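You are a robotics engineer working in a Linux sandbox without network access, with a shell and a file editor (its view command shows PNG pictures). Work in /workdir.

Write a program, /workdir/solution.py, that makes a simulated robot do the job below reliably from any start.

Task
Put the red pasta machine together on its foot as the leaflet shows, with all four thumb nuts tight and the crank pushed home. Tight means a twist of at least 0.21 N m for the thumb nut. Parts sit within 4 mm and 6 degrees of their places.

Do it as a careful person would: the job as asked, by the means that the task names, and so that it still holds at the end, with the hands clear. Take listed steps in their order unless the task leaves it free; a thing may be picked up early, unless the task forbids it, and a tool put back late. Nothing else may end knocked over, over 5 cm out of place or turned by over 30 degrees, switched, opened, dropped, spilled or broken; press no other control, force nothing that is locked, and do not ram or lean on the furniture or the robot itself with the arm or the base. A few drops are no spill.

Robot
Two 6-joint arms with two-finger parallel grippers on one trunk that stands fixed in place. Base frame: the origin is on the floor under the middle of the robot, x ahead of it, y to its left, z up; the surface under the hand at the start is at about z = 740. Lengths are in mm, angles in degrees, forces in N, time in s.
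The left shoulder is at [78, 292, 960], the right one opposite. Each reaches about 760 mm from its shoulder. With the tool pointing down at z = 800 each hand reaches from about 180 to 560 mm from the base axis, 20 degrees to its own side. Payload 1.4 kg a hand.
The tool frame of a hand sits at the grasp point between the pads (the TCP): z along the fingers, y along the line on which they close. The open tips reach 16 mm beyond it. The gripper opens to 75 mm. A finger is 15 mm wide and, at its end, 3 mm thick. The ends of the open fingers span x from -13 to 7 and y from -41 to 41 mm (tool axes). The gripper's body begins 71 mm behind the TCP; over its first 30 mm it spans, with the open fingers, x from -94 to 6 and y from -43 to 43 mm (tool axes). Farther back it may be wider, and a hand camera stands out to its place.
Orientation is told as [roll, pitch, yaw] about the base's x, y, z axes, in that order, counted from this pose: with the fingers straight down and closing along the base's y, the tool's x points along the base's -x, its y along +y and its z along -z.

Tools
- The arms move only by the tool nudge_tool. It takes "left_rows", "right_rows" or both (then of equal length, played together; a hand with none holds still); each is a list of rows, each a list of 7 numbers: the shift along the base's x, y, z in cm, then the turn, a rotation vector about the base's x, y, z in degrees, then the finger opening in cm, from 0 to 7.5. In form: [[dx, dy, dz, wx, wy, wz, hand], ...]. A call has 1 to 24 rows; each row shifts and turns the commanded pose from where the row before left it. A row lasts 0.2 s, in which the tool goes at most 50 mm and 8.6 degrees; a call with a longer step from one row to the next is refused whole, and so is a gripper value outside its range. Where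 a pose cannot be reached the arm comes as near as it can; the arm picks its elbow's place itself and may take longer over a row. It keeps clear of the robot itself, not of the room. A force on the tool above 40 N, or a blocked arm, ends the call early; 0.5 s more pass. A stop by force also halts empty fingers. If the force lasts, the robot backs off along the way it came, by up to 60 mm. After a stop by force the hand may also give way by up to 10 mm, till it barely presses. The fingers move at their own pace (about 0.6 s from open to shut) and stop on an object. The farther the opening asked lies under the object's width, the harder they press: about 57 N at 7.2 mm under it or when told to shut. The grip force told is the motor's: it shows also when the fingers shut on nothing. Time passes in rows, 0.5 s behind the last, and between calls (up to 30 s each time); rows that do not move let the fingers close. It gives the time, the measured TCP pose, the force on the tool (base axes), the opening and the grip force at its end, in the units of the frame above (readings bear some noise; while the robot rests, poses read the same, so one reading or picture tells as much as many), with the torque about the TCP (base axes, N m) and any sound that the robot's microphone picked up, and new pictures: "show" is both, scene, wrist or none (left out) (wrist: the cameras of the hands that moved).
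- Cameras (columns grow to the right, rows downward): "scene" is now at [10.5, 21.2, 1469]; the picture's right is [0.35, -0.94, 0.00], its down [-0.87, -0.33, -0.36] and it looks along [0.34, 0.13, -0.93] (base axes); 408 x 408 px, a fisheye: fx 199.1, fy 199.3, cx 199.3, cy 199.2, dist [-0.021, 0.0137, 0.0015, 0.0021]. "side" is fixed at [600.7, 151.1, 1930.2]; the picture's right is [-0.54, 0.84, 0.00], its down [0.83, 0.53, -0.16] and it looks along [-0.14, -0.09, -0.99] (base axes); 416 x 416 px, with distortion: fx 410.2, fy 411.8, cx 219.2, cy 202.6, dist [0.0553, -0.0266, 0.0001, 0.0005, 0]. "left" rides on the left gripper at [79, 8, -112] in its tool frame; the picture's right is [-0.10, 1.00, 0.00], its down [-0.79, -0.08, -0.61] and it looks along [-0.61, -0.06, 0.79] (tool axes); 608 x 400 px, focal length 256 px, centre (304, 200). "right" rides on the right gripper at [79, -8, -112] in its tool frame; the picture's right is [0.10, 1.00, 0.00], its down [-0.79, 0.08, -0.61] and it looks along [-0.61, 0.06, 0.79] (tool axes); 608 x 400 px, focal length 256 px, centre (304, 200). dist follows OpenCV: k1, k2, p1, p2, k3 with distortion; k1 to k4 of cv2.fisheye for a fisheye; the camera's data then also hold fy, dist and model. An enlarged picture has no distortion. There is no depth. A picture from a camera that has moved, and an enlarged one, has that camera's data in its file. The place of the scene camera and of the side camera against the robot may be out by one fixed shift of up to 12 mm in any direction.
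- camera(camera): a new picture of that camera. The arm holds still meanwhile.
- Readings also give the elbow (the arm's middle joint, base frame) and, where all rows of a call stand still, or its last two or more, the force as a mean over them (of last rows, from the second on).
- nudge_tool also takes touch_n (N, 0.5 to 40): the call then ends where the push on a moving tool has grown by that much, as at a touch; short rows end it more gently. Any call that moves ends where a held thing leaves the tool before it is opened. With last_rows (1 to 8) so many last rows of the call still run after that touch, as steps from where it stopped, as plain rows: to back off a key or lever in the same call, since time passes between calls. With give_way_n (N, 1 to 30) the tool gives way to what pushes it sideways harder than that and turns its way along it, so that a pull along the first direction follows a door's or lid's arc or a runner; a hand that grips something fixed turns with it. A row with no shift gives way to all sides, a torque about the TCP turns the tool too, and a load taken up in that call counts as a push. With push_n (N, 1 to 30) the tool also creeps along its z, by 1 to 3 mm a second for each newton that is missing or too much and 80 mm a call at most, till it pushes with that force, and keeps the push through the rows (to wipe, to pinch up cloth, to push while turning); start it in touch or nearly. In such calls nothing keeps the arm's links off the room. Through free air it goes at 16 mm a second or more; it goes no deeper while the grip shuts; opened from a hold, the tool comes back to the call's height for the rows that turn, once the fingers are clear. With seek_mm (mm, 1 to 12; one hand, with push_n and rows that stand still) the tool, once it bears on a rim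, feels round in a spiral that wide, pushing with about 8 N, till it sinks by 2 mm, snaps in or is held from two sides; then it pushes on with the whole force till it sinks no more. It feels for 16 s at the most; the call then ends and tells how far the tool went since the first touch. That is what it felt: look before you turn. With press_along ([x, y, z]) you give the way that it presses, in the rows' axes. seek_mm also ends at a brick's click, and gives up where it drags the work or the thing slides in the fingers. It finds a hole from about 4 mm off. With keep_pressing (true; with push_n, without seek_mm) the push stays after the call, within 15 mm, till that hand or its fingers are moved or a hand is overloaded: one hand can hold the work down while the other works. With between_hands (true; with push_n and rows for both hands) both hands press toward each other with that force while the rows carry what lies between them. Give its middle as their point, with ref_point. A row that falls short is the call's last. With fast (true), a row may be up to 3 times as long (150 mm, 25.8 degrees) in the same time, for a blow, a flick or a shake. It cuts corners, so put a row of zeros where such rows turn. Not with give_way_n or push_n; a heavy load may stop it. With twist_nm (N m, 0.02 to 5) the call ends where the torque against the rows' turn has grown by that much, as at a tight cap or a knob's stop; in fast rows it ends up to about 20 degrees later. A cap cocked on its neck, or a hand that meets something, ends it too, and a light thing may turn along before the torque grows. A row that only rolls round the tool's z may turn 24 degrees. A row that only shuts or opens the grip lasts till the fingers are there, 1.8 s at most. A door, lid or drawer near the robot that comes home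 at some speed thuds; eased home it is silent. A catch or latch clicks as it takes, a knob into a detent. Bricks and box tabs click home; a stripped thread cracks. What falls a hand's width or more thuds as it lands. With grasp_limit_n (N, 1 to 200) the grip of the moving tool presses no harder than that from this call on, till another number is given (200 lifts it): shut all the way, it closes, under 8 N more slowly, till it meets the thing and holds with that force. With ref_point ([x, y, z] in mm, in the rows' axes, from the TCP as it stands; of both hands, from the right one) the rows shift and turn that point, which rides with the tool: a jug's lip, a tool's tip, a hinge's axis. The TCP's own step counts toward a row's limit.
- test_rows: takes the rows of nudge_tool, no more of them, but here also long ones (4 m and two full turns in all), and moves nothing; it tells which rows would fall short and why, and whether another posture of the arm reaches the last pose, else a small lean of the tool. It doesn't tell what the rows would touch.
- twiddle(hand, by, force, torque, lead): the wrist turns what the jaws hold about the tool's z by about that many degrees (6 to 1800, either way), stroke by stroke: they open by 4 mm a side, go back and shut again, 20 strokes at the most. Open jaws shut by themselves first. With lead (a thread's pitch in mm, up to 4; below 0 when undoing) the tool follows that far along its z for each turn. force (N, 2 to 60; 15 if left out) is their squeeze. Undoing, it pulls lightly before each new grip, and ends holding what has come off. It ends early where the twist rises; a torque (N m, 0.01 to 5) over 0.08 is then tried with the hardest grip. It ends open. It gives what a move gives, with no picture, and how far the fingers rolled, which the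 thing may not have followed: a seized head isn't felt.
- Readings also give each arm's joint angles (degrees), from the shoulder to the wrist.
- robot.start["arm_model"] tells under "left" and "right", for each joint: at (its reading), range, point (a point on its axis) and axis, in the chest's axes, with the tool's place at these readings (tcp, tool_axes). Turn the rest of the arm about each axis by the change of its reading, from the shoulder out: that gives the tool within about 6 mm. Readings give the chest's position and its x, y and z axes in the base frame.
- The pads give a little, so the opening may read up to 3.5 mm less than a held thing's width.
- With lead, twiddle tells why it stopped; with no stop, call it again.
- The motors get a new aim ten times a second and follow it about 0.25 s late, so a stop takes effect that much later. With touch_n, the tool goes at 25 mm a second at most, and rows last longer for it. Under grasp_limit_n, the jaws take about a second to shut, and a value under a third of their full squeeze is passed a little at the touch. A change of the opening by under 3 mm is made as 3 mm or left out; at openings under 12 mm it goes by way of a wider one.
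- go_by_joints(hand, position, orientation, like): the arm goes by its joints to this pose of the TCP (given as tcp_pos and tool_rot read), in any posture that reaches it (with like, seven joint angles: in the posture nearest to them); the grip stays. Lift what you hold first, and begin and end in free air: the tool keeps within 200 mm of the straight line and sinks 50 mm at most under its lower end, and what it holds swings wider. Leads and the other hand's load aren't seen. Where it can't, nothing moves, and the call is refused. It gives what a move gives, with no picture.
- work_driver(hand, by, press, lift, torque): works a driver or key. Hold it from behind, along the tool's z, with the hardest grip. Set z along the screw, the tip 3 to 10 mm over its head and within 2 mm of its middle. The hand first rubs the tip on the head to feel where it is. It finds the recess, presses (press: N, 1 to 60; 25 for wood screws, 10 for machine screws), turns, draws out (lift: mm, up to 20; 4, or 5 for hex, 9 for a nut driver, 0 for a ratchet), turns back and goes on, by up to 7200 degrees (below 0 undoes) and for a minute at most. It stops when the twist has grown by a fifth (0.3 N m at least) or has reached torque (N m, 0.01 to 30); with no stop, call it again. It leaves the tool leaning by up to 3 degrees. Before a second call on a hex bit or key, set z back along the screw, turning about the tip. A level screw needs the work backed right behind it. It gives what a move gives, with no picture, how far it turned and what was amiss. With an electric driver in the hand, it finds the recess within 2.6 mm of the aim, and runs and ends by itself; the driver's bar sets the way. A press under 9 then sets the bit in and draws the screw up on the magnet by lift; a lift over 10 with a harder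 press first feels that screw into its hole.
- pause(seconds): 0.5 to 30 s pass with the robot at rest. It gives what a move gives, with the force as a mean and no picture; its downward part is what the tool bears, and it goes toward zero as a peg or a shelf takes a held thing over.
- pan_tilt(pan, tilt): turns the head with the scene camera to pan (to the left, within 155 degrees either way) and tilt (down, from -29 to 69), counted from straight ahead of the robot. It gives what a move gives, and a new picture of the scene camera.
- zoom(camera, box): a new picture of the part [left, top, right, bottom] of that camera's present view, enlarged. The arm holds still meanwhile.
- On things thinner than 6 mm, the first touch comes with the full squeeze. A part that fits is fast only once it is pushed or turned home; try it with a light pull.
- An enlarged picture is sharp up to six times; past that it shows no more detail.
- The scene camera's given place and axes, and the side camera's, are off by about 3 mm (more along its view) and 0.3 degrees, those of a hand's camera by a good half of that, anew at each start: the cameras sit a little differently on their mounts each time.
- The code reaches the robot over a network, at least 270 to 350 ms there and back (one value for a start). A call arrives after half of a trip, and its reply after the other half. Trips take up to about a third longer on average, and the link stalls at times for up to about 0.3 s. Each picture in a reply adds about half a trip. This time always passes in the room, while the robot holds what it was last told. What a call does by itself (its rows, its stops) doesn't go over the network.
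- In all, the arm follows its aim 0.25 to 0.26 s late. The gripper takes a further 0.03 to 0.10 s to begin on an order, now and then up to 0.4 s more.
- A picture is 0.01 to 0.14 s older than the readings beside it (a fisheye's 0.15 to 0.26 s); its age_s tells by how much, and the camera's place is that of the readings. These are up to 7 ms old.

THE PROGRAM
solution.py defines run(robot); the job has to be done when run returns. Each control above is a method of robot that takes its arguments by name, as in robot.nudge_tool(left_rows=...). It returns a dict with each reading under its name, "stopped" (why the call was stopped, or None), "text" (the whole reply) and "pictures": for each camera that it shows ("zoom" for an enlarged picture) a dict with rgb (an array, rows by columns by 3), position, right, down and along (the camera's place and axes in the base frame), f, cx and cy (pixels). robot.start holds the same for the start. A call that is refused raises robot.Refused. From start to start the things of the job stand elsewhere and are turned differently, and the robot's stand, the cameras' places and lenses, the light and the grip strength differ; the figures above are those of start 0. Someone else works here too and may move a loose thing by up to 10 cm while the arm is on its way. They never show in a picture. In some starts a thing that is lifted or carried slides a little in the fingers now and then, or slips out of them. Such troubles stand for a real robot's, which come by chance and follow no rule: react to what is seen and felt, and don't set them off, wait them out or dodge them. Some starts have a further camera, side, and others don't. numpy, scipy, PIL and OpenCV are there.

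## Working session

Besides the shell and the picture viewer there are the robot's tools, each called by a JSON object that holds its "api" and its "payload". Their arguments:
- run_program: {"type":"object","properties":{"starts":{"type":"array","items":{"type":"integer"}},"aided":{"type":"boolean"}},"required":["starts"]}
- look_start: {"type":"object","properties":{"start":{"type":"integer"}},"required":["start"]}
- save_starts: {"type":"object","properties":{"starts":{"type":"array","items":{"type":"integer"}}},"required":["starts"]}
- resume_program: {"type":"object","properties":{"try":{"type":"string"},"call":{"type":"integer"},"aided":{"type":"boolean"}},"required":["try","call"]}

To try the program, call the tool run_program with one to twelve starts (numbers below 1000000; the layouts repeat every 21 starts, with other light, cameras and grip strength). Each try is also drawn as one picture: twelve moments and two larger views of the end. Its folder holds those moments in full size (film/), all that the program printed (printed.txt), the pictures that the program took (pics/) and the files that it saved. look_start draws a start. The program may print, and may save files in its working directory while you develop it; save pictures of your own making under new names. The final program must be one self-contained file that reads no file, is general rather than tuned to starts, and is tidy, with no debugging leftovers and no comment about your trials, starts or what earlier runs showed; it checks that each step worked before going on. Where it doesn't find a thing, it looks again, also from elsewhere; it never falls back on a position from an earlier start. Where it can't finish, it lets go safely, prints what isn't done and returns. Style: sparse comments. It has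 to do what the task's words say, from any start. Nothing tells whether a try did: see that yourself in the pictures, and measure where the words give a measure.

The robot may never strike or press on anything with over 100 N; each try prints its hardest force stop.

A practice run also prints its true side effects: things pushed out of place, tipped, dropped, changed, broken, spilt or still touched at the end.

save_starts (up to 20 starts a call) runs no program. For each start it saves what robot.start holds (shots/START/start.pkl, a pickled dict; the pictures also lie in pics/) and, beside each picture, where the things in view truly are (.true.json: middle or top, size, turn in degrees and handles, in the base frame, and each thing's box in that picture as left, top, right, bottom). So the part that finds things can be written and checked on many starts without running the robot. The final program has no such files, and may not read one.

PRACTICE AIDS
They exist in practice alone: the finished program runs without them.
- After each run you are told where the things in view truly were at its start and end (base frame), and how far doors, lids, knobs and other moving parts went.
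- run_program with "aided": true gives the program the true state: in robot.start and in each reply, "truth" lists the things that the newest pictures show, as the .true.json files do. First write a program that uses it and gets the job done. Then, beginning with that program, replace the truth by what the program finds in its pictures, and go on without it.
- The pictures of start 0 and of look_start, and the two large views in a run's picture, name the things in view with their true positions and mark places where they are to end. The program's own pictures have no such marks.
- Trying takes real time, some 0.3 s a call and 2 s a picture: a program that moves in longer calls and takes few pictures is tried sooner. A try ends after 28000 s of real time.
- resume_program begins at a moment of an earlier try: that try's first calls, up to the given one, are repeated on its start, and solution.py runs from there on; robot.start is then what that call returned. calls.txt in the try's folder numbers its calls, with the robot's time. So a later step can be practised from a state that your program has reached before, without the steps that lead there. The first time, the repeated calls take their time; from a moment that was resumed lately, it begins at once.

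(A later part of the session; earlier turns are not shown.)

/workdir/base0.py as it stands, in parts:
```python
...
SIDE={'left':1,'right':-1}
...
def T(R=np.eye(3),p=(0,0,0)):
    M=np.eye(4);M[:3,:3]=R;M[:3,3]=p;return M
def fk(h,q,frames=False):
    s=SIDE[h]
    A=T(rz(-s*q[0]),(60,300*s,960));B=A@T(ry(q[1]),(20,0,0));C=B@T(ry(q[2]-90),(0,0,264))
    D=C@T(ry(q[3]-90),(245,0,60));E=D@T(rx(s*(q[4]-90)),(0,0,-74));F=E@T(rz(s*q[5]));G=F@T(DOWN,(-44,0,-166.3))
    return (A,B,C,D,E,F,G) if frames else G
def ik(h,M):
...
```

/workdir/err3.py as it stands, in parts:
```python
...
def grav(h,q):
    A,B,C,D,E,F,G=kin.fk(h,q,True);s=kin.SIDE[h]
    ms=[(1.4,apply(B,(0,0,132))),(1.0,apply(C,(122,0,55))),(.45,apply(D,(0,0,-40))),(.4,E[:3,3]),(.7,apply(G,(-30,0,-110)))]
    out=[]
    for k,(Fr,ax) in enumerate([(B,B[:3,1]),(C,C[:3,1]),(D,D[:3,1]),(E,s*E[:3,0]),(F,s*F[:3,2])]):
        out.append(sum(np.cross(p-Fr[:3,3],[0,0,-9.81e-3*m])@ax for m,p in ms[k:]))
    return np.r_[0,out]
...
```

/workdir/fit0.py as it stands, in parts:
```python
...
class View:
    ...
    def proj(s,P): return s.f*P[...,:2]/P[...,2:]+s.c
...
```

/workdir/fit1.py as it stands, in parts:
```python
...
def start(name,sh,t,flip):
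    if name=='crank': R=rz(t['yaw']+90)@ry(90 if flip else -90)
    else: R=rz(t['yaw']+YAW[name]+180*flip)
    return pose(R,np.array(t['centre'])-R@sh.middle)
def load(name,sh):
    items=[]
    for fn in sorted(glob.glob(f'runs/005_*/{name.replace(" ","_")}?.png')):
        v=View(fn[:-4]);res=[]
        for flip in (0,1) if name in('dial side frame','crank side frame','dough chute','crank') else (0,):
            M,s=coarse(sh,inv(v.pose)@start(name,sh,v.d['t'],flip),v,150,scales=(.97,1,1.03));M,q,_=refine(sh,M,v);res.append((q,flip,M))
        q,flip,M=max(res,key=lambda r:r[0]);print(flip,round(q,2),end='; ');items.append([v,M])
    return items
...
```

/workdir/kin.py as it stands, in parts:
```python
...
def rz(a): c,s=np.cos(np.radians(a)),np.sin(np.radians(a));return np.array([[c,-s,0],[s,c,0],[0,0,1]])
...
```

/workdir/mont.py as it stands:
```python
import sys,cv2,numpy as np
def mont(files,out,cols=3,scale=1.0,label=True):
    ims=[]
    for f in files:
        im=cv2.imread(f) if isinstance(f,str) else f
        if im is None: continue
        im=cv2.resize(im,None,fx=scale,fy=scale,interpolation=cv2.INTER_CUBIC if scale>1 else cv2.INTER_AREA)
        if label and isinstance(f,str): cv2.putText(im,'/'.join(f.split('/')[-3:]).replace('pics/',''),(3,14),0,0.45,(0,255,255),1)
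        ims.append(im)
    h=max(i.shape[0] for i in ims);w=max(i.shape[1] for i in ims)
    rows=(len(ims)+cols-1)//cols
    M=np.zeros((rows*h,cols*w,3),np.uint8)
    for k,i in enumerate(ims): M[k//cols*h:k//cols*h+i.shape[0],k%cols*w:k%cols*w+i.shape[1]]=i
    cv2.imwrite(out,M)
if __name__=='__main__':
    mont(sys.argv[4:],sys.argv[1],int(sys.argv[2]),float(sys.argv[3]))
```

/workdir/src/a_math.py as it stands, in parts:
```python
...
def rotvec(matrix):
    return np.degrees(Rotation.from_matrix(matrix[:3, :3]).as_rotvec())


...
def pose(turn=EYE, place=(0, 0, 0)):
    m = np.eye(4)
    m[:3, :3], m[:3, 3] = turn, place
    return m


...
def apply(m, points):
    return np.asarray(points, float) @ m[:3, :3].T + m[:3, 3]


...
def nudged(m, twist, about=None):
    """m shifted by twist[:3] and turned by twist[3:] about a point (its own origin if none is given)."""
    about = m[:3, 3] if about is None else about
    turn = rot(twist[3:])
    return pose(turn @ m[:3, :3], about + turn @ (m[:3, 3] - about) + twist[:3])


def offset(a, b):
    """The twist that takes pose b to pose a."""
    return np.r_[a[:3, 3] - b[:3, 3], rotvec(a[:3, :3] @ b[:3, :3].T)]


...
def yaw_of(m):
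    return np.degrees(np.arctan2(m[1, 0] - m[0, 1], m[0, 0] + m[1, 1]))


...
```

View /workdir/v/a.png

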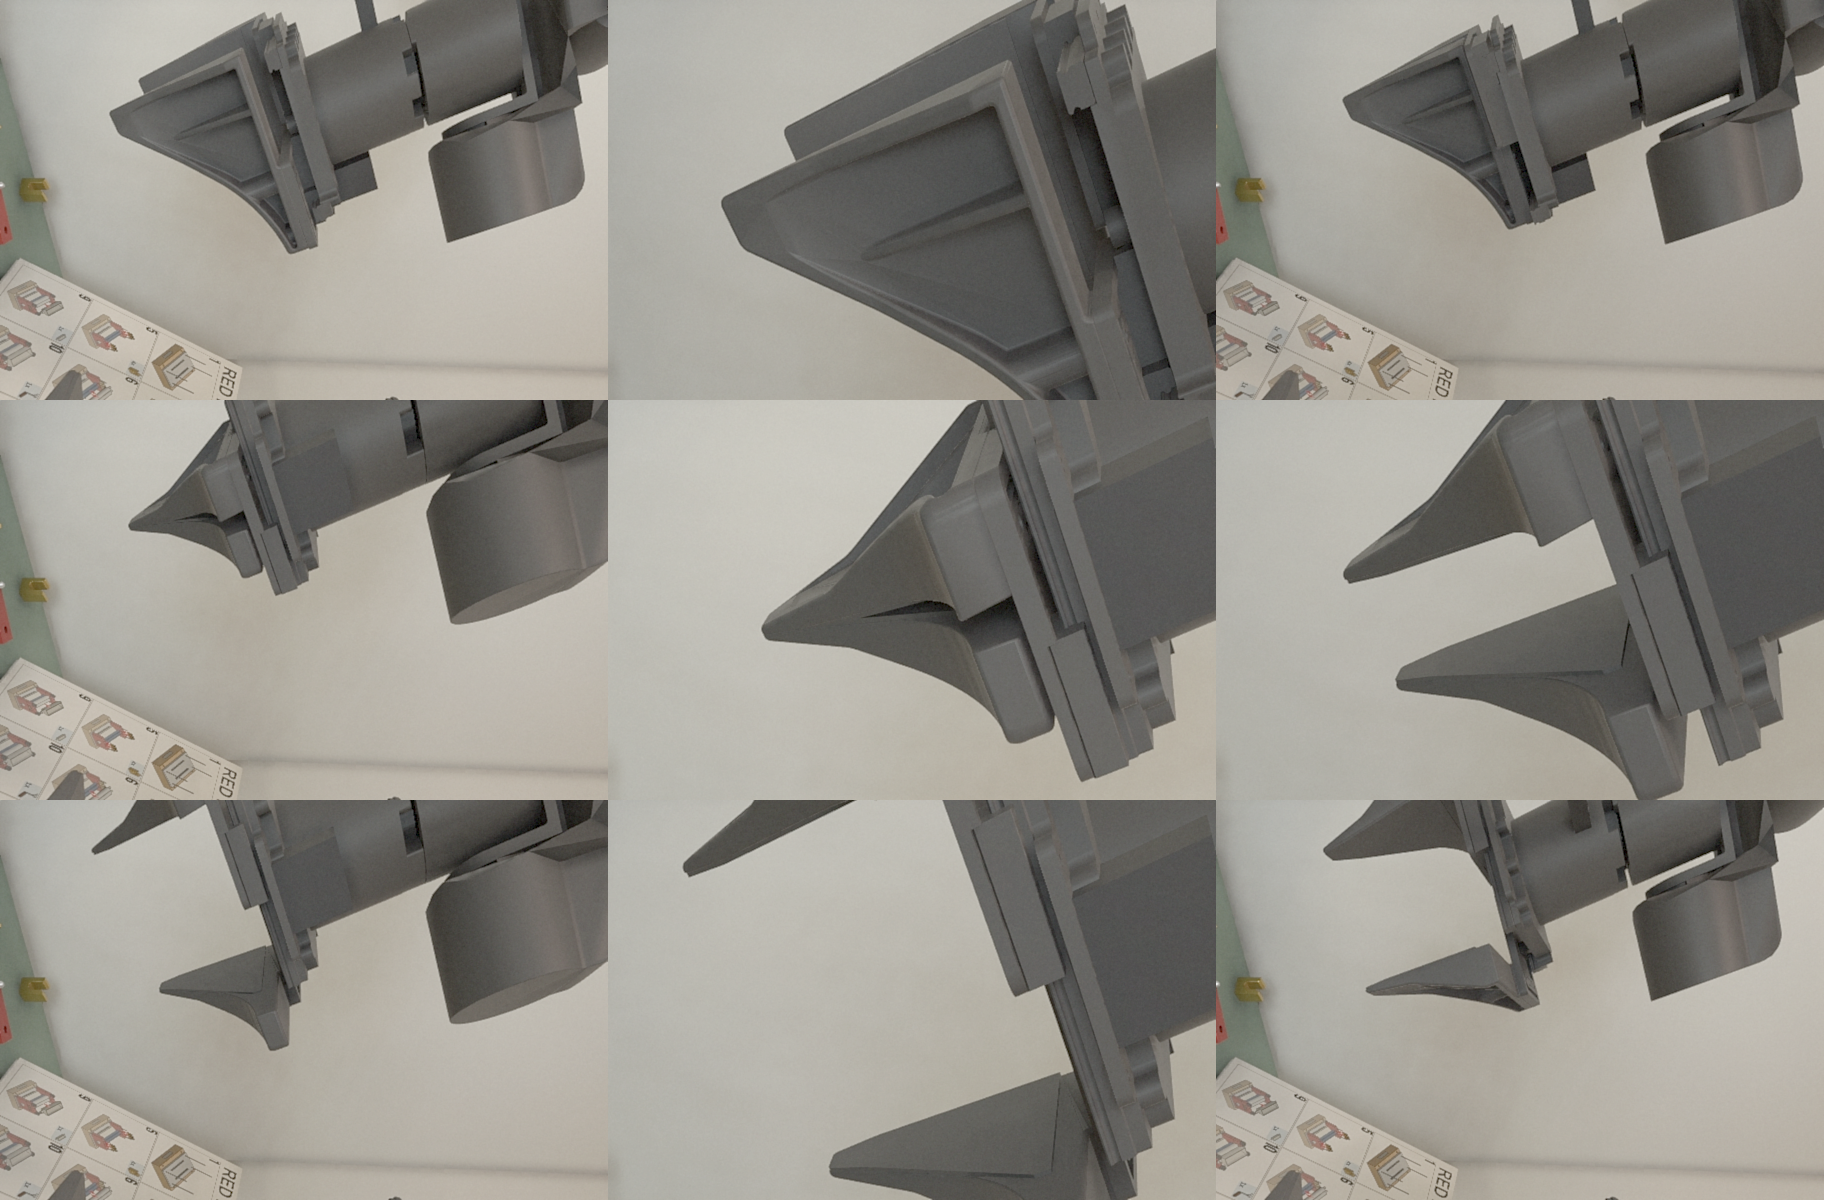

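View /workdir/v/b.png

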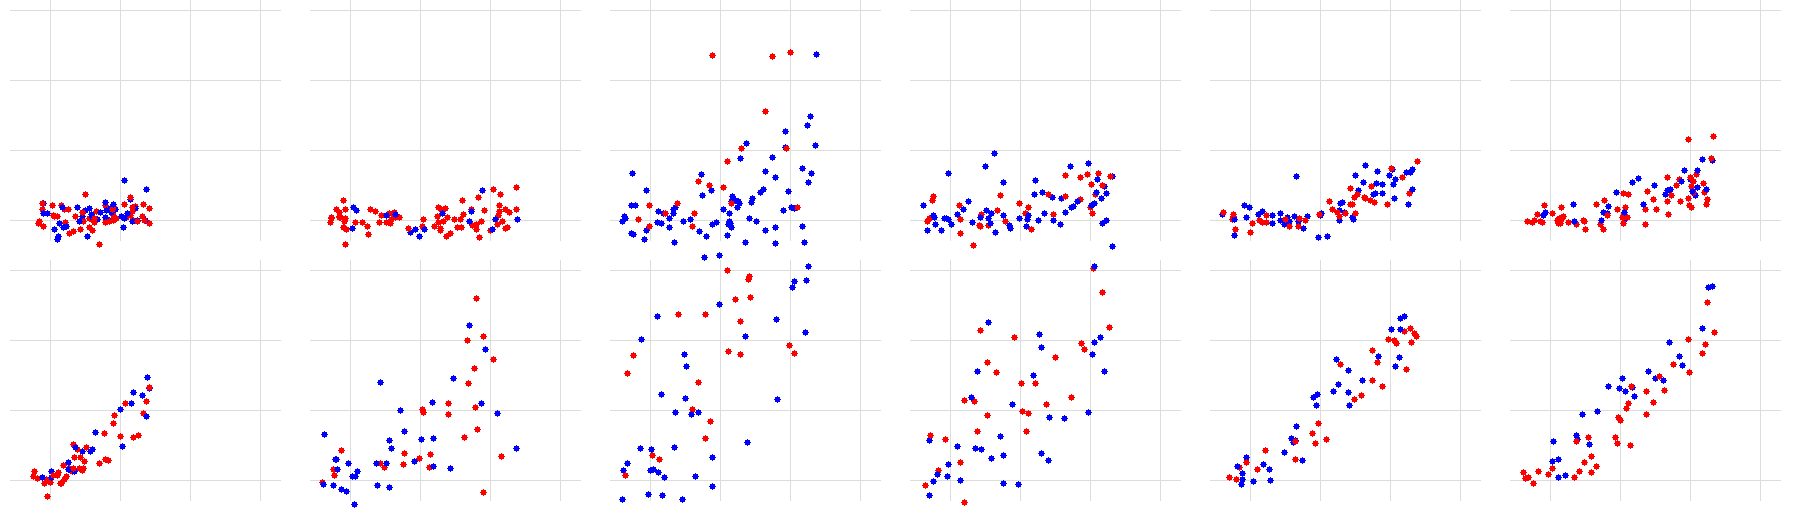

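```bash
cd /workdir; export OMP_NUM_THREADS=1 OPENBLAS_NUM_THREADS=1; python3 - <<'E'
import cv2,numpy as np,pickle,kin
np.set_printoptions(precision=2,suppress=True,linewidth=180)
R=pickle.load(open(f'runs/008_start3/fric.pkl','rb'))
for r in R[43:75]:
    print(r['kind'][-1],'q',r['before'][1:4],'pulse',(r['qs'][0]-r['before'])[1:4],'end',(r['qs'][-1]-r['after'])[1:4],'moved',(r['after']-r['before'])[1:4],r['r']['right_joint angles'][1:5],r['r']['right_contact_force'])
E
```

```text
1 q [39.04 61.21 60.9 ] pulse [ 2.13 -1.42 -1.19] end [-0.38  0.08 -0.03] moved [ 0.08 -0.08  0.03] [39.1, 0.0, 61.2, 60.9] [1.7, 0.8, 0.6]
1 q [39.12 61.14 60.93] pulse [ 1.97 -2.35 -2.36] end [-0.3  -0.16  0.29] moved [ 0.    0.16 -0.29] [39.1, 0.0, 61.4, 60.6] [3.6, 0.8, 0.4]
3 q [39.12 61.3  60.65] pulse [ 2.35 -1.95 -2.46] end [ 0.08 -0.43  0.51] moved [ 0.52 -0.27 -1.67] [39.5, 0.0, 61.2, 58.9] [1.6, 0.4, 1.5]
3 q [39.63 61.03 58.98] pulse [ 2.16 -1.48  1.4 ] end [-0.06 -0.37  0.27] moved [ 0.47  0.14 -0.16] [40.2, 0.0, 61.1, 58.9] [-2.2, -0.6, -1.1]
3 q [40.11 61.17 58.81] pulse [ 2.29 -1.26  2.44] end [-0.15  0.06  0.05] moved [ 0.69 -0.07  1.09] [40.8, 0.0, 61.1, 59.9] [1.7, 1.2, 0.7]
3 q [40.8 61.1 59.9] pulse [ 1.34 -1.09  1.57] end [-0.33  0.12 -0.19] moved [ 0.03 -0.12  0.46] [40.8, 0.0, 61.1, 60.3] [2.4, 0.6, 1.3]
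3 q [40.83 60.98 60.36] pulse [-2.99 -2.24  1.56] end [-0.69  1.07 -0.58] moved [-0.55 -2.06  0.84] [40.2, 0.0, 59.0, 61.1] [1.7, 1.4, 1.1]
3 q [40.28 58.93 61.2 ] pulse [1.84 1.65 1.86] end [-0.1  -0.78  0.08] moved [0.19 1.18 0.47] [40.5, 0.0, 60.0, 61.7] [-1.9, 0.5, -1.1]
3 q [40.47 60.11 61.68] pulse [-1.87 -1.35 -1.5 ] end [ 0.02 -0.08  0.58] moved [-0.32 -0.02 -0.77] [40.2, 0.0, 60.1, 60.9] [2.6, 1.3, 1.1]
3 q [40.15 60.09 60.9 ] pulse [ 2.48 -1.24  1.12] end [-0.14 -0.1   0.04] moved [ 0.86  0.1  -0.04] [41.1, 0.0, 60.1, 60.9] [2.7, 0.9, 1.4]
3 q [41.01 60.19 60.86] pulse [-1.99 -1.26  2.26] end [-0.37  0.21  0.03] moved [ 0.07 -0.22  0.93] [41.0, 0.0, 60.1, 61.7] [0.9, 0.4, 0.2]
3 q [41.08 59.97 61.79] pulse [-2.1  -1.43 -2.33] end [-0.3   0.3  -0.05] moved [-0.06 -0.48 -0.98] [41.0, 0.0, 59.5, 60.8] [0.6, -0.7, -0.6]
3 q [41.02 59.49 60.81] pulse [-2.56 -1.51 -1.53] end [-0.52  0.54 -0.01] moved [-0.29 -0.81 -0.22] [40.8, 0.0, 58.7, 60.6] [2.6, 0.1, 0.6]
3 q [40.74 58.69 60.59] pulse [-3.02 -2.37 -2.01] end [-0.33  0.31 -0.26] moved [-0.94 -1.42 -0.45] [39.8, 0.0, 57.3, 60.2] [1.8, 0.7, 1.5]
3 q [39.8  57.26 60.15] pulse [1.94 1.89 1.85] end [ 0.04 -0.25  0.2 ] moved [0.16 0.9  0.35] [39.9, 0.0, 58.3, 60.4] [-2.6, -1.9, -1.8]
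3 q [39.96 58.16 60.5 ] pulse [ 1.83  1.96 -1.94] end [-0.03 -0.73  0.4 ] moved [ 0.11  1.43 -1.04] [40.1, 0.0, 59.6, 59.4] [-3.3, -0.1, -0.9]
3 q [40.07 59.59 59.45] pulse [ 1.66 -2.27  1.47] end [-0.2   0.36 -0.38] moved [ 0.11 -1.37  0.56] [40.1, 0.0, 58.4, 59.9] [-0.6, 0.1, -0.2]
3 q [40.18 58.22 60.01] pulse [-2.33  1.97  1.26] end [-0.3  -0.58 -0.29] moved [-0.28  1.3   0.29] [40.0, 0.0, 59.3, 60.4] [-0.5, -1.2, -1.2]
3 q [39.9  59.52 60.3 ] pulse [ 1.39 -1.5   2.33] end [-0.51  0.65 -0.48] moved [ 0.21 -0.9   1.51] [40.1, 0.0, 58.7, 61.8] [0.5, -0.7, -0.2]
3 q [40.11 58.62 61.81] pulse [ 2.34 -1.93 -2.32] end [-0.2   0.34 -0.12] moved [ 0.79 -1.02 -0.9 ] [40.9, 0.0, 57.7, 60.9] [-0.5, -0.6, -0.1]
3 q [40.9  57.6  60.91] pulse [ 2.36  1.09 -2.33] end [ 0.25 -0.76  0.49] moved [ 0.36  0.76 -1.53] [41.2, 0.0, 58.4, 59.3] [-3.9, -0.7, -1.3]
3 q [41.27 58.36 59.39] pulse [-2.41  1.45  1.91] end [-0.16 -0.98 -0.08] moved [-0.49  1.18  0.69] [40.8, 0.0, 59.5, 60.1] [0.6, -0.2, 0.2]
3 q [40.77 59.54 60.07] pulse [-2.08 -1.74  1.63] end [-0.51  0.76 -0.43] moved [ 0.17 -1.26  0.77] [40.8, 0.0, 58.5, 60.7] [0.0, 0.2, -0.3]
3 q [40.94 58.29 60.84] pulse [-2.9  -2.36  1.82] end [-0.05 -0.06  0.03] moved [-1.11 -1.05  0.49] [39.8, 0.0, 57.3, 61.3] [0.5, 0.6, 0.0]
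3 q [39.84 57.23 61.33] pulse [ 1.34  1.96 -1.15] end [-0.38 -0.74  0.28] moved [ 0.08  1.45 -0.28] [39.8, 0.0, 58.8, 60.9] [-2.6, -0.9, -1.1]
3 q [39.91 58.69 61.05] pulse [ 2.41  1.81 -1.9 ] end [-0.37 -0.35  0.15] moved [ 1.02  0.92 -0.75] [40.9, 0.0, 59.7, 60.2] [0.7, 0.2, 0.2]
3 q [40.94 59.6  60.3 ] pulse [-2.51  2.28  1.76] end [-0.63  0.13 -0.56] moved [-0.13  0.9   1.02] [40.8, 0.0, 60.5, 61.4] [2.0, 0.5, 0.0]
3 q [40.8  60.5  61.32] pulse [-2.64 -1.18 -2.37] end [-0.33  0.23 -0.06] moved [-0.55 -0.23 -1.02] [40.2, 0.0, 60.4, 60.2] [0.2, 0.1, -0.7]
3 q [40.25 60.28 60.31] pulse [-2.79 -2.38  1.16] end [-0.32  0.4  -0.32] moved [-0.73 -1.52  0.32] [39.5, 0.0, 58.8, 60.6] [0.1, 0.3, -0.3]
3 q [39.52 58.75 60.62] pulse [2.03 1.13 2.17] end [ 0.09 -0.89  0.28] moved [0.18 0.89 0.59] [39.7, 0.0, 59.7, 61.2] [0.1, 0.1, 0.7]
3 q [39.71 59.64 61.22] pulse [-2.27 -1.69 -1.57] end [ 0.17 -0.49  0.85] moved [-0.69  0.04 -1.12] [39.0, 0.0, 59.7, 60.1] [-0.1, 0.8, 0.2]
3 q [39.01 59.69 60.09] pulse [ 2.29 -2.28  1.4 ] end [-0.46  0.39 -0.47] moved [ 1.   -1.42  0.57] [40.0, 0.0, 58.3, 60.6] [2.6, 1.6, 2.1]
```

```bash
cd /workdir; export OMP_NUM_THREADS=1 OPENBLAS_NUM_THREADS=1; cat > fr2.py <<'E'
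import cv2,numpy as np,pickle,kin
np.set_printoptions(precision=3,suppress=True,linewidth=180)
def J(h,q):
    A,B,C,D,E,F,G=kin.fk(h,q,True);s=kin.SIDE[h];p=G[:3,3]
    ax=[-s*A[:3,2],B[:3,1],C[:3,1],D[:3,1],s*E[:3,0],s*F[:3,2]]
    return np.array([np.r_[np.cross(a,p-M[:3,3])/1000,a] for a,M in zip(ax,(A,B,C,D,E,F))]).T
for s in(3,6,12,18):
    rec=pickle.load(open(f'runs/006_start{s}/fric.pkl','rb'))
    X=[];Y=[]
    for t,c,r in rec:
        from scipy.spatial.transform import Rotation as Ro
        q=kin.ik('right',kin.T(Ro.from_euler('xyz',r['right_tool_rot'],degrees=True).as_matrix()@kin.DOWN,r['right_tcp_pos']))
        X.append(c-q);Y.append(J('right',q).T@np.r_[r['right_contact_force'],r['right_wrist_torque']])
    X=np.array(X);Y=np.array(Y)
    fit=np.array([np.r_[np.polyfit(X[:,j],Y[:,j],1),np.std(Y[:,j]-np.polyval(np.polyfit(X[:,j],Y[:,j],1),X[:,j]))] for j in range(6)])
    print(s,'Nm/deg',fit[:,0],'off',fit[:,1],'res',fit[:,2])
for s in(3,6):
    rec=pickle.load(open(f'runs/008_start{s}/fric.pkl','rb'))
    X=np.array([r['qs'][-1]-r['after'] for r in rec]);Y=np.array([J('right',r['after']).T@np.r_[r['r']['right_contact_force'],r['r']['right_wrist_torque']] for r in rec])
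    fit=np.array([np.r_[np.polyfit(X[:,j],Y[:,j],1),np.std(Y[:,j]-np.polyval(np.polyfit(X[:,j],Y[:,j],1),X[:,j]))] for j in range(6)])
    print(s,'Nm/deg',fit[:,0],'off',fit[:,1],'res',fit[:,2])
E
python3 fr2.py; python3 - <<'E'
import pickle
d=pickle.load(open('/workdir/shots/3/start.pkl','rb'));print(d['text'][:1800]);print([k for k in d])
E
```

```text
3 Nm/deg [-0.228  0.228 -0.996  0.571  0.021 -0.047] off [-0.034  0.112 -0.12   0.108  0.018  0.007] res [0.183 0.2   0.301 0.361 0.075 0.031]
6 Nm/deg [-0.346  0.269 -1.091  0.535  0.038 -0.046] off [ 0.017  0.203 -0.068  0.152 -0.002  0.008] res [0.205 0.24  0.345 0.464 0.091 0.033]
12 Nm/deg [-0.326  0.295 -1.082  0.61   0.03  -0.054] off [ 0.024  0.16  -0.102  0.148 -0.007  0.001] res [0.225 0.211 0.327 0.47  0.086 0.029]
18 Nm/deg [-0.3    0.209 -1.072  0.555  0.038 -0.049] off [0.009 0.177 0.018 0.192 0.004 0.007] res [0.171 0.268 0.421 0.514 0.074 0.031]
3 Nm/deg [ 0.09   0.257 -0.431  0.294  0.015 -0.032] off [-0.017  0.077 -0.192 -0.131  0.005  0.005] res [0.242 0.413 0.527 0.411 0.084 0.039]
6 Nm/deg [ 0.084  0.137 -0.48   0.267 -0.102  0.005] off [-0.014  0.058 -0.158 -0.116  0.005  0.009] res [0.245 0.413 0.524 0.425 0.089 0.043]
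time_s: 0.0
left_tcp_pos: [250.0, 479.8, 1020.8]
left_tool_rot: [0.2, 0.4, 0.6]
left_contact_force: [1.1, 0.0, -0.1]
left_wrist_torque: [0.01, 0.0, 0.01]
left_gripper_width: 74.9
left_grip_force: 0.1
left_joint angles: [-37.4, 5.9, 0.0, 89.2, 85.2, 90.4, -36.8]
left_elbow: [97.0, 328.8, 1222.9]
right_tcp_pos: [276.7, -445.4, 1020.0]
right_tool_rot: [-0.3, 0.5, -0.8]
right_contact_force: [0.6, -0.1, 0.1]
right_wrist_torque: [0.01, -0.03, 0.0]
right_gripper_width: 74.9
right_grip_force: 0.0
right_joint angles: [-29.0, 6.7, 0.0, 88.5, 85.1, 90.5, -28.2]
right_elbow: [104.2, -325.1, 1222.1]
chest position: [-0.1, 0.0, 960.2]
chest axes: [[1.0, 0.0, 0.0], [0.0, 1.0, 0.0], [0.0, 0.0, 1.0]]
head pan, tilt: [-19.8, 68.8]
['stopped', 'text', 'time_s', 'left_tcp_pos', 'left_tool_rot', 'left_contact_force', 'left_wrist_torque', 'left_gripper_width', 'left_grip_force', 'left_joint angles', 'left_elbow', 'right_tcp_pos', 'right_tool_rot', 'right_contact_force', 'right_wrist_torque', 'right_gripper_width', 'right_grip_force', 'right_joint angles', 'right_elbow', 'chest position', 'chest axes', 'head pan, tilt', 'pictures', 'arm_model']
```

```bash
cd /workdir; export OMP_NUM_THREADS=1 OPENBLAS_NUM_THREADS=1; cat >> fr2.py <<'E'
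print()
rec=sum([pickle.load(open(f'runs/008_start{s}/fric.pkl','rb')) for s in(3,6)],[])
X=np.array([np.r_[r['qs'][-1]-r['after'],1] for r in rec]);Y=np.array([np.r_[r['r']['right_contact_force'],r['r']['right_wrist_torque']] for r in rec])
B=np.linalg.lstsq(X,Y,rcond=None)[0];print(B.T,(Y-X@B).std(0),X.std(0));Jm=J('right',rec[0]['after']);print(Jm.T@B.T[:,:6]);print(Jm);print(np.linalg.pinv(Jm[:3].T))
E
python3 fr2.py | tail -28
```

```text
3 Nm/deg [-0.228  0.228 -0.996  0.571  0.021 -0.047] off [-0.034  0.112 -0.12   0.108  0.018  0.007] res [0.183 0.2   0.301 0.361 0.075 0.031]
6 Nm/deg [-0.346  0.269 -1.091  0.535  0.038 -0.046] off [ 0.017  0.203 -0.068  0.152 -0.002  0.008] res [0.205 0.24  0.345 0.464 0.091 0.033]
12 Nm/deg [-0.326  0.295 -1.082  0.61   0.03  -0.054] off [ 0.024  0.16  -0.102  0.148 -0.007  0.001] res [0.225 0.211 0.327 0.47  0.086 0.029]
18 Nm/deg [-0.3    0.209 -1.072  0.555  0.038 -0.049] off [0.009 0.177 0.018 0.192 0.004 0.007] res [0.171 0.268 0.421 0.514 0.074 0.031]
3 Nm/deg [ 0.09   0.257 -0.431  0.294  0.015 -0.032] off [-0.017  0.077 -0.192 -0.131  0.005  0.005] res [0.242 0.413 0.527 0.411 0.084 0.039]
6 Nm/deg [ 0.084  0.137 -0.48   0.267 -0.102  0.005] off [-0.014  0.058 -0.158 -0.116  0.005  0.009] res [0.245 0.413 0.524 0.425 0.089 0.043]

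[[-1.221 -0.951  0.841  0.136  1.256  0.038  0.397]
 [-0.326 -0.313  0.35   0.178  0.441  0.176  0.123]
 [-0.581  0.217  0.722  0.174  0.321 -0.189  0.115]
 [-0.003  0.004  0.006  0.013  0.03  -0.015  0.003]
 [-0.006  0.003 -0.007 -0.023  0.015  0.011  0.   ]
 [-0.034  0.011  0.002 -0.003  0.009  0.027  0.003]] [1.464 0.692 0.79  0.023 0.025 0.022] [0.103 0.314 0.541 0.285 0.175 0.19  0.   ]
[[ 0.019  0.026  0.022  0.055  0.001  0.099]
 [ 0.281 -0.082 -0.353 -0.109 -0.164  0.1  ]
 [ 0.443  0.16  -0.419 -0.117 -0.383  0.05 ]
 [ 0.322  0.234 -0.255 -0.077 -0.328  0.   ]
 [ 0.007 -0.016 -0.023 -0.027 -0.037 -0.021]
 [ 0.015 -0.02   0.017  0.012  0.022 -0.022]]
[[-0.164 -0.015 -0.21  -0.229  0.057 -0.001]
 [ 0.449 -0.005 -0.068 -0.074 -0.156  0.044]
 [ 0.    -0.457 -0.291 -0.04  -0.016  0.005]
 [ 0.    -0.309 -0.309 -0.309 -0.898  0.307]
 [ 0.     0.951  0.951  0.951 -0.291  0.123]
 [ 1.     0.     0.     0.    -0.33  -0.944]]
[[-0.57   1.212 -1.568 -2.544  0.244  0.09 ]
 [ 1.767  0.462 -0.562 -0.93  -0.597  0.206]
 [-0.02  -1.902 -0.527  0.609 -0.062 -0.024]]
```

```bash
cd /workdir; export OMP_NUM_THREADS=1 OPENBLAS_NUM_THREADS=1; cat > g1.py <<'E'
from fit0 import *
from mont import mont
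def rect(name,axis,level,ur,zr,k,run='runs/008_start19/'):
    v=View(run+name);M=inv(v.pose)@v.d['tool'];U,Z=np.meshgrid(np.arange(*ur,1/k),np.arange(*zr,1/k))
    P=np.stack([U,np.full_like(U,level),Z] if axis==1 else [np.full_like(U,level),U,Z],-1);uv=v.proj(apply(M,P)).astype(np.float32)
    im=cv2.remap((255*(v.bgr/255.)**.45).astype(np.uint8),uv[...,0],uv[...,1],cv2.INTER_CUBIC);st=10 if k>3 else 20
    for u in range(ur[0],ur[1],st): cv2.line(im,(int((u-ur[0])*k),0),(int((u-ur[0])*k),9999),(0,200,255),1);cv2.putText(im,str(u),(int((u-ur[0])*k),12),0,.35,(0,0,255))
    for z in range(zr[0],zr[1],st): cv2.line(im,(0,int((z-zr[0])*k)),(9999,int((z-zr[0])*k)),(0,200,255),1);cv2.putText(im,str(z),(0,int((z-zr[0])*k)),0,.35,(0,0,255))
    print(name,'camera in tool',inv(M)[:3,3]);return im
if __name__=='__main__':
    mont([rect('near0',1,-39,(-100,30),(-110,30),5),rect('near2',0,-5,(-60,60),(-110,30),5),rect('wide1',1,0,(-140,100),(-280,40),2.2)],'v/a.png',3,1)
E
python3 g1.py
```

```text
near0 camera in tool [  64.18 -391.85 -122.09]
near2 camera in tool [-383.88  -84.43 -123.53]
wide1 camera in tool [  68.75 -390.12 -123.01]
```

View /workdir/v/a.png

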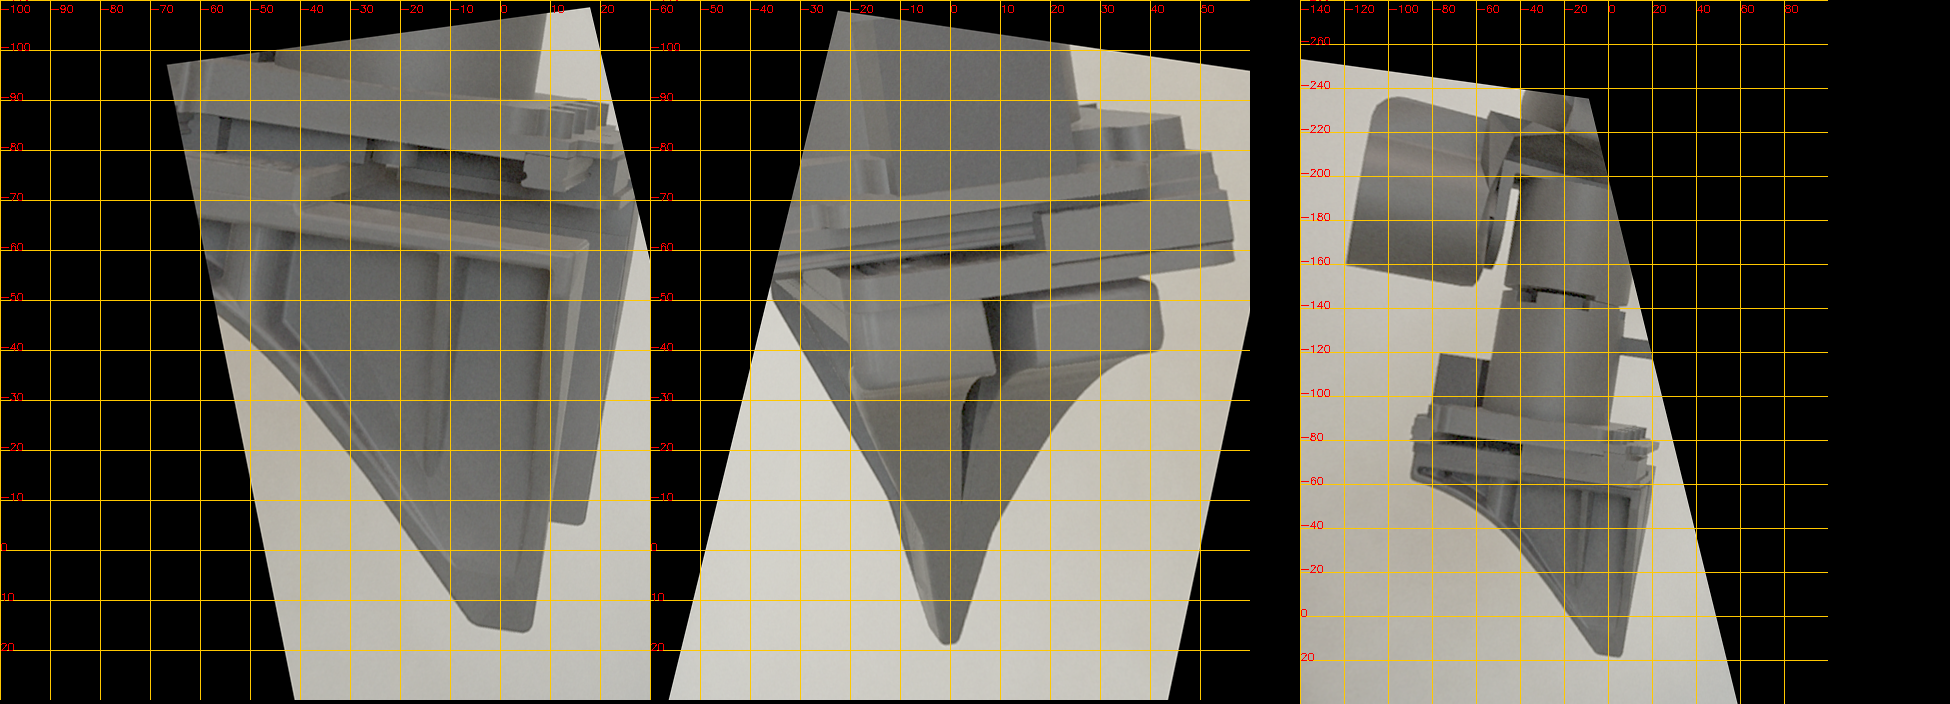

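```bash
cd /workdir; export OMP_NUM_THREADS=1 OPENBLAS_NUM_THREADS=1; cat > g2.py <<'E'
from fit0 import *
from mont import mont
import g1
from scipy.optimize import least_squares
def rect(name,axis,level,ur,zr,k,fix):
    v=View('runs/008_start19/'+name);M=inv(v.pose)@nudged(v.d['tool'],fix,apply(v.d['tool'],(0,0,16)));U,Z=np.meshgrid(np.arange(*ur,1/k),np.arange(*zr,1/k))
    P=np.stack([U,np.full_like(U,level),Z] if axis==1 else [np.full_like(U,level),U,Z],-1);uv=v.proj(apply(M,P)).astype(np.float32)
    im=cv2.remap((255*(v.bgr/255.)**.45).astype(np.uint8),uv[...,0],uv[...,1],cv2.INTER_CUBIC);st=10 if k>3 else 20
    for u in range(ur[0],ur[1],st): cv2.line(im,(int((u-ur[0])*k),0),(int((u-ur[0])*k),9999),(0,200,255),1);cv2.putText(im,str(u),(int((u-ur[0])*k),12),0,.35,(0,0,255))
    for z in range(zr[0],zr[1],st): cv2.line(im,(0,int((z-zr[0])*k)),(9999,int((z-zr[0])*k)),(0,200,255),1);cv2.putText(im,str(z),(0,int((z-zr[0])*k)),0,.35,(0,0,255))
    return im
fix=np.array([0,0,0,0,8.3,0])
mont([rect('near0',1,-39,(-100,30),(-110,30),5,fix),rect('near3',0,0,(-60,60),(-110,30),5,fix),rect('wide1',1,0,(-160,60),(-280,40),2.2,fix)],'v/a.png',3,1)
E
python3 g2.py
```

```text
(no output)
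```

View /workdir/v/a.png

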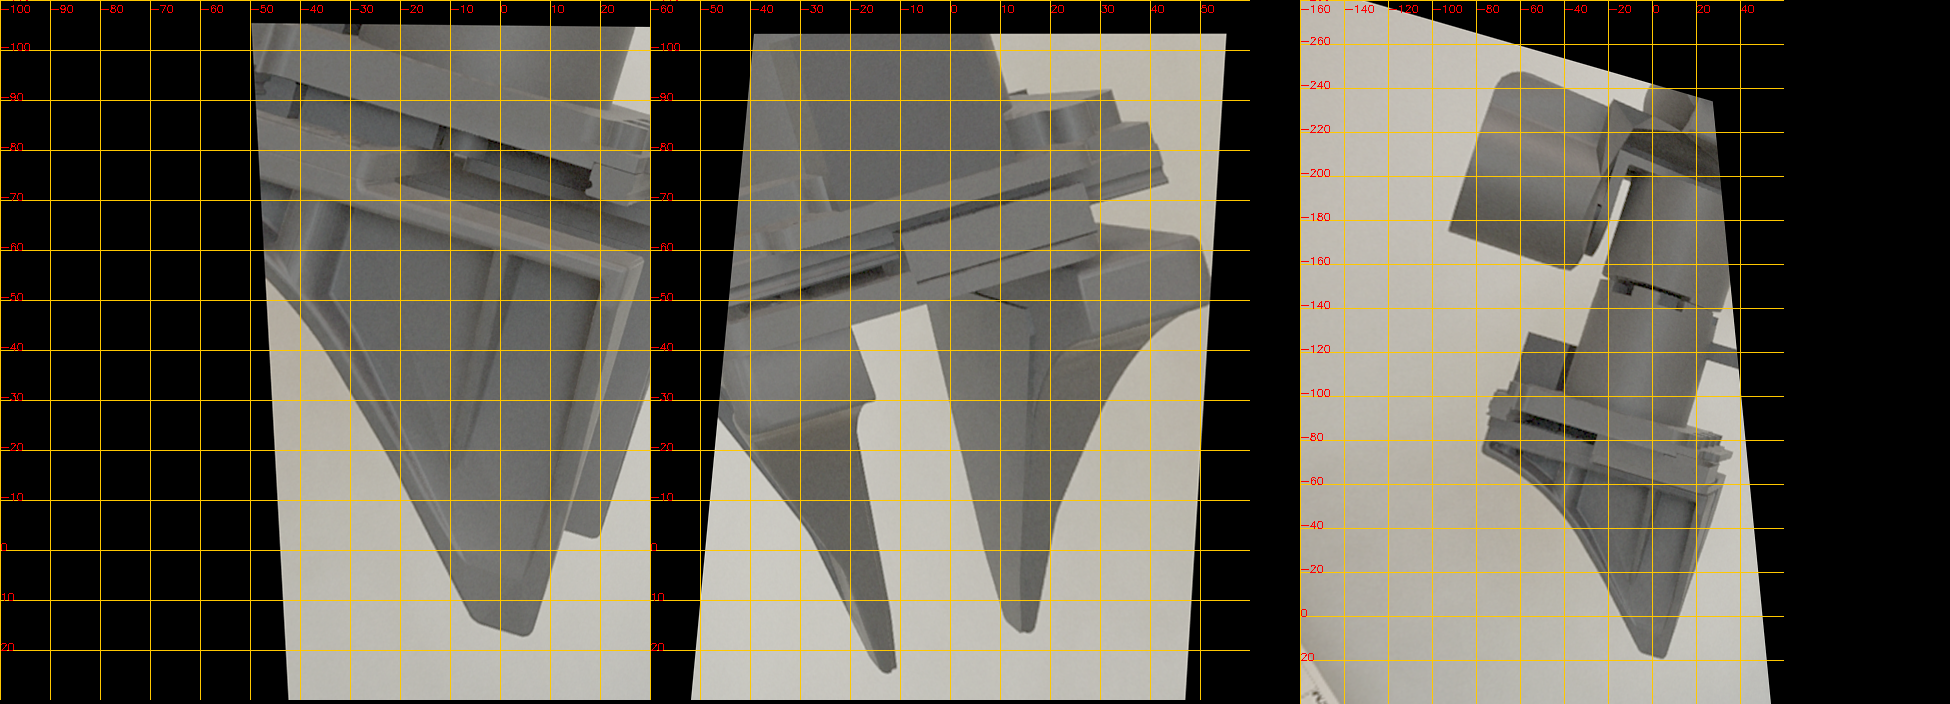

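```bash
cd /workdir; export OMP_NUM_THREADS=1 OPENBLAS_NUM_THREADS=1; sed -i 's/0,8.3,0/0,-8.3,0/' g2.py; python3 g2.py
```

```text
(no output)
```

View /workdir/v/a.png

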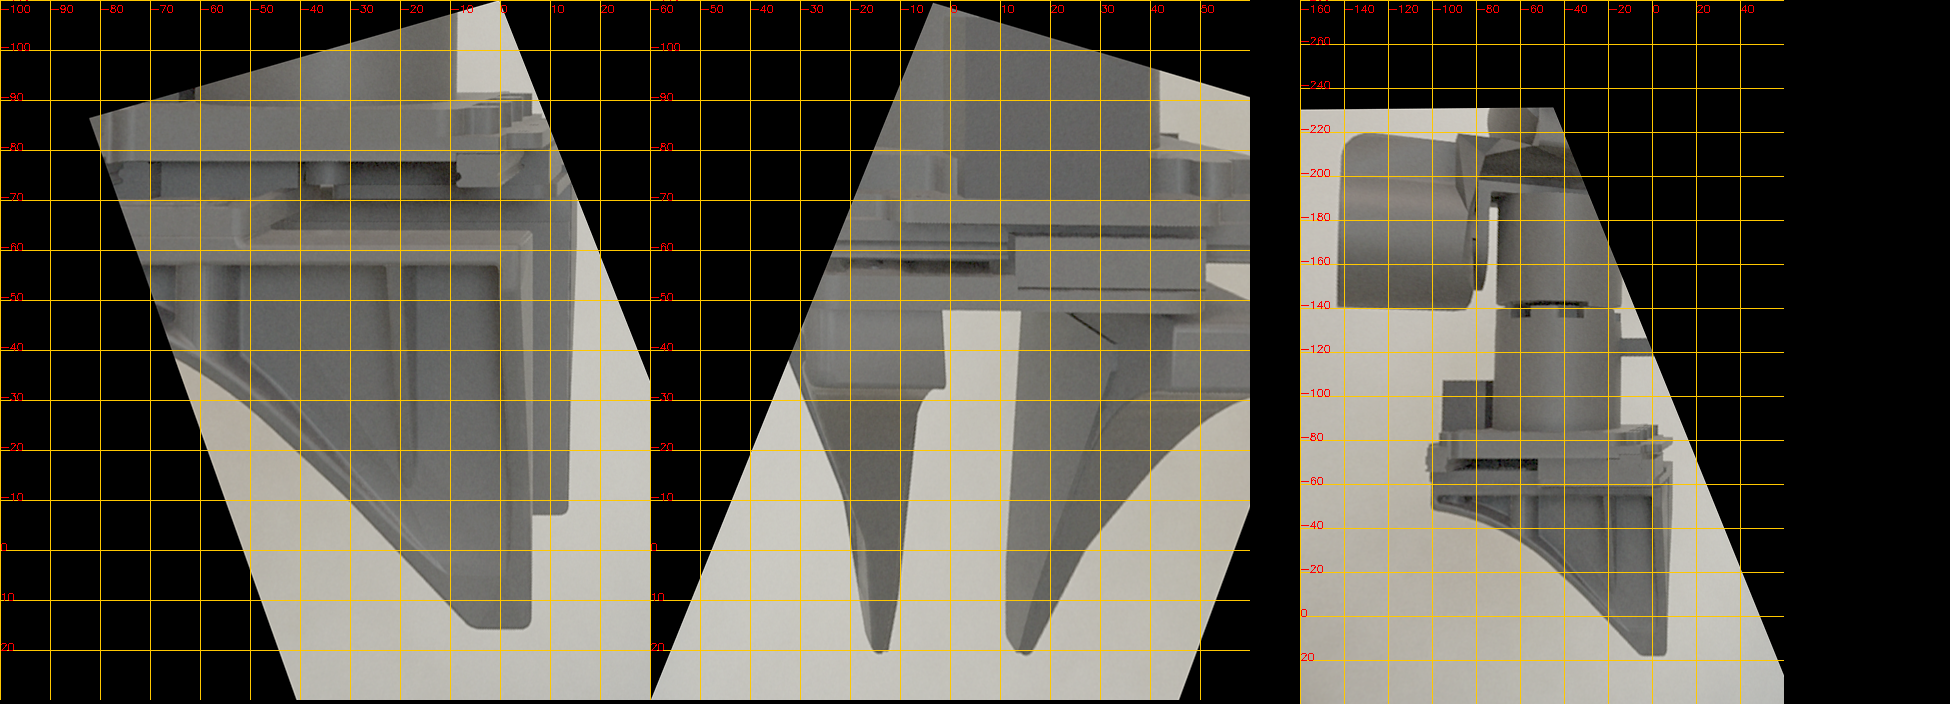

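```bash
cd /workdir; export OMP_NUM_THREADS=1 OPENBLAS_NUM_THREADS=1
cat > err4.py <<'E'
from fit0 import *
import kin
from scipy.optimize import least_squares
from err3f import grav
S=pickle.load(open('err.pkl','rb'))
def camtool(s,h):
    d=pickle.load(open(f'shots/{s}/start.pkl','rb'));p=d['pictures'][h];R=np.array([p['right'],p['down'],p['along']]).T;u,_,v=np.linalg.svd(R)
    return inv(pose(Rotation.from_euler('xyz',d[h+'_tool_rot'],degrees=True).as_matrix()@kin.DOWN,d[h+'_tcp_pos']))@pose(u@v,p['position'])
CAM={}
for h in kin.SIDE:
    X=np.array([np.r_[camtool(s,h)[:3,3],rotvec(camtool(s,h))] for s in range(40)]);print(h,X.mean(0),X.std(0));CAM[h]=pose(rot(X.mean(0)[3:]),X.mean(0)[:3])
obs=[];heads=[]
for k,(st,l) in enumerate(S.items()):
    heads.append(l[0][1]@l[0][2])
    for h,C,m,q,qq,Tm,qc in l:
        if h!='head' and q>.7:
            ct=camtool(int(st.split('start')[1]),h);q2=kin.ik(h,C@inv(ct));obs.append((k,h,m,q2,qc,grav(h,q2),ct))
def res(x,raw=False):
    r=[];G=x[:12];Fs=x[12:36].reshape(4,6);Y=x[36:].reshape(4,2,-1)
    for k,h,m,q,qc,g,ct in obs:
        y=Y[k,int(h=='right')];F=nudged(pose(rz(yaw_of(heads[k])),heads[k][:3,3]),Fs[k])
        qe=q+y[:6]+(G[:6]+y[12:18])*g+G[6:12]*np.clip((qc-q)/.3,-1,1)
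        P=kin.fk(h,qe)@nudged(ct,y[6:12])@m;e=offset(P,F)
        r.append(e*[1,1,1,3,3,3])
    if raw: return np.array(r)
    pr=np.r_[[1,2,2,2,1,1.],[2]*3,[.2]*3,[.05,.05,.1,.3,.3,.3]]
    return np.r_[np.ravel(r)/.5,(Y/pr).ravel(),(Fs/[6,6,6,.01,.01,.5]).ravel(),G/2]
x=least_squares(res,np.zeros(36+8*18),max_nfev=6).x;r=res(x,1)
print('rms',r.std(0),'flex',x[:6],'back',x[6:12]);print(x[12:36].reshape(4,6));print(x[36:].reshape(8,-1));print(np.mean([o[5] for o in obs],0))
E
sed -n '/^def grav/,/return np.r_\[0,out\]/p' err3.py | sed '1i from fit0 import *\nimport kin' > err3f.py; time python3 err4.py
```

```text
left [  79.01    7.74 -111.53  -28.42  -31.39   91.76] [0.34 0.3  0.25 0.06 0.06 0.07]
right [  78.87   -7.87 -111.77  -30.55  -27.73   81.09] [0.53 0.45 0.17 0.07 0.06 0.06]
rms [0.67 0.51 0.75 0.58 0.76 0.42] flex [ 0.    0.02  0.07  0.09 -0.82  1.9 ] back [-0.12 -0.04  0.05  0.02 -0.04 -0.09]
[[  4.21   5.26  -0.22  -0.     0.01  -0.03]
 [  9.87 -14.12   2.05   0.     0.    -1.57]
 [ -4.43   3.61  -4.86   0.     0.     0.26]
 [  5.87  -1.9    0.23   0.     0.    -0.58]]
[[-0.41 -0.12 -0.45  0.56  0.02 -0.46  0.06 -0.66  1.63  0.02 -0.11  0.05 -0.   -0.    0.   -0.03 -0.29 -0.04]
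 [-0.08 -0.28  0.   -0.22 -0.04  0.31  4.51 -0.38 -2.63 -0.04 -0.09  0.02 -0.   -0.02 -0.02  0.14  0.14  0.03]
 [ 1.48 -3.19  1.42 -3.35  0.42 -0.71 -0.48 -2.73 -1.18  0.   -0.12  0.16 -0.    0.13 -0.11 -0.25  0.41 -0.03]
 [-1.52 -0.16 -0.91  1.83 -0.45 -0.17 -1.33  1.65  1.45 -0.17 -0.2  -0.08  0.   -0.04  0.04  0.18 -0.24  0.  ]
 [-0.57 -0.03 -0.88  0.48 -0.27 -0.42  1.87 -3.09  0.57 -0.14 -0.2   0.17 -0.   -0.02  0.04 -0.17 -0.46  0.09]
 [ 0.34  0.15 -0.99 -0.27  0.58 -1.51 -2.37  0.44  1.33 -0.06 -0.19 -0.09  0.   -0.02  0.04  0.25 -0.06  0.07]
 [ 0.72 -1.6   0.21 -0.85  1.67 -1.33  3.18 -1.94 -2.57 -0.1  -0.09  0.16  0.    0.05  0.02  0.01  0.51 -0.05]
 [-0.71  0.71 -0.42  1.34 -0.63  0.01 -0.78  0.67  1.7   0.05 -0.11 -0.03  0.   -0.08 -0.01 -0.12 -0.05  0.03]]
[ 0.    8.25  5.62  0.55 -0.   -0.  ]
real	0m13.713s
user	0m13.457s
sys	0m0.208s
```

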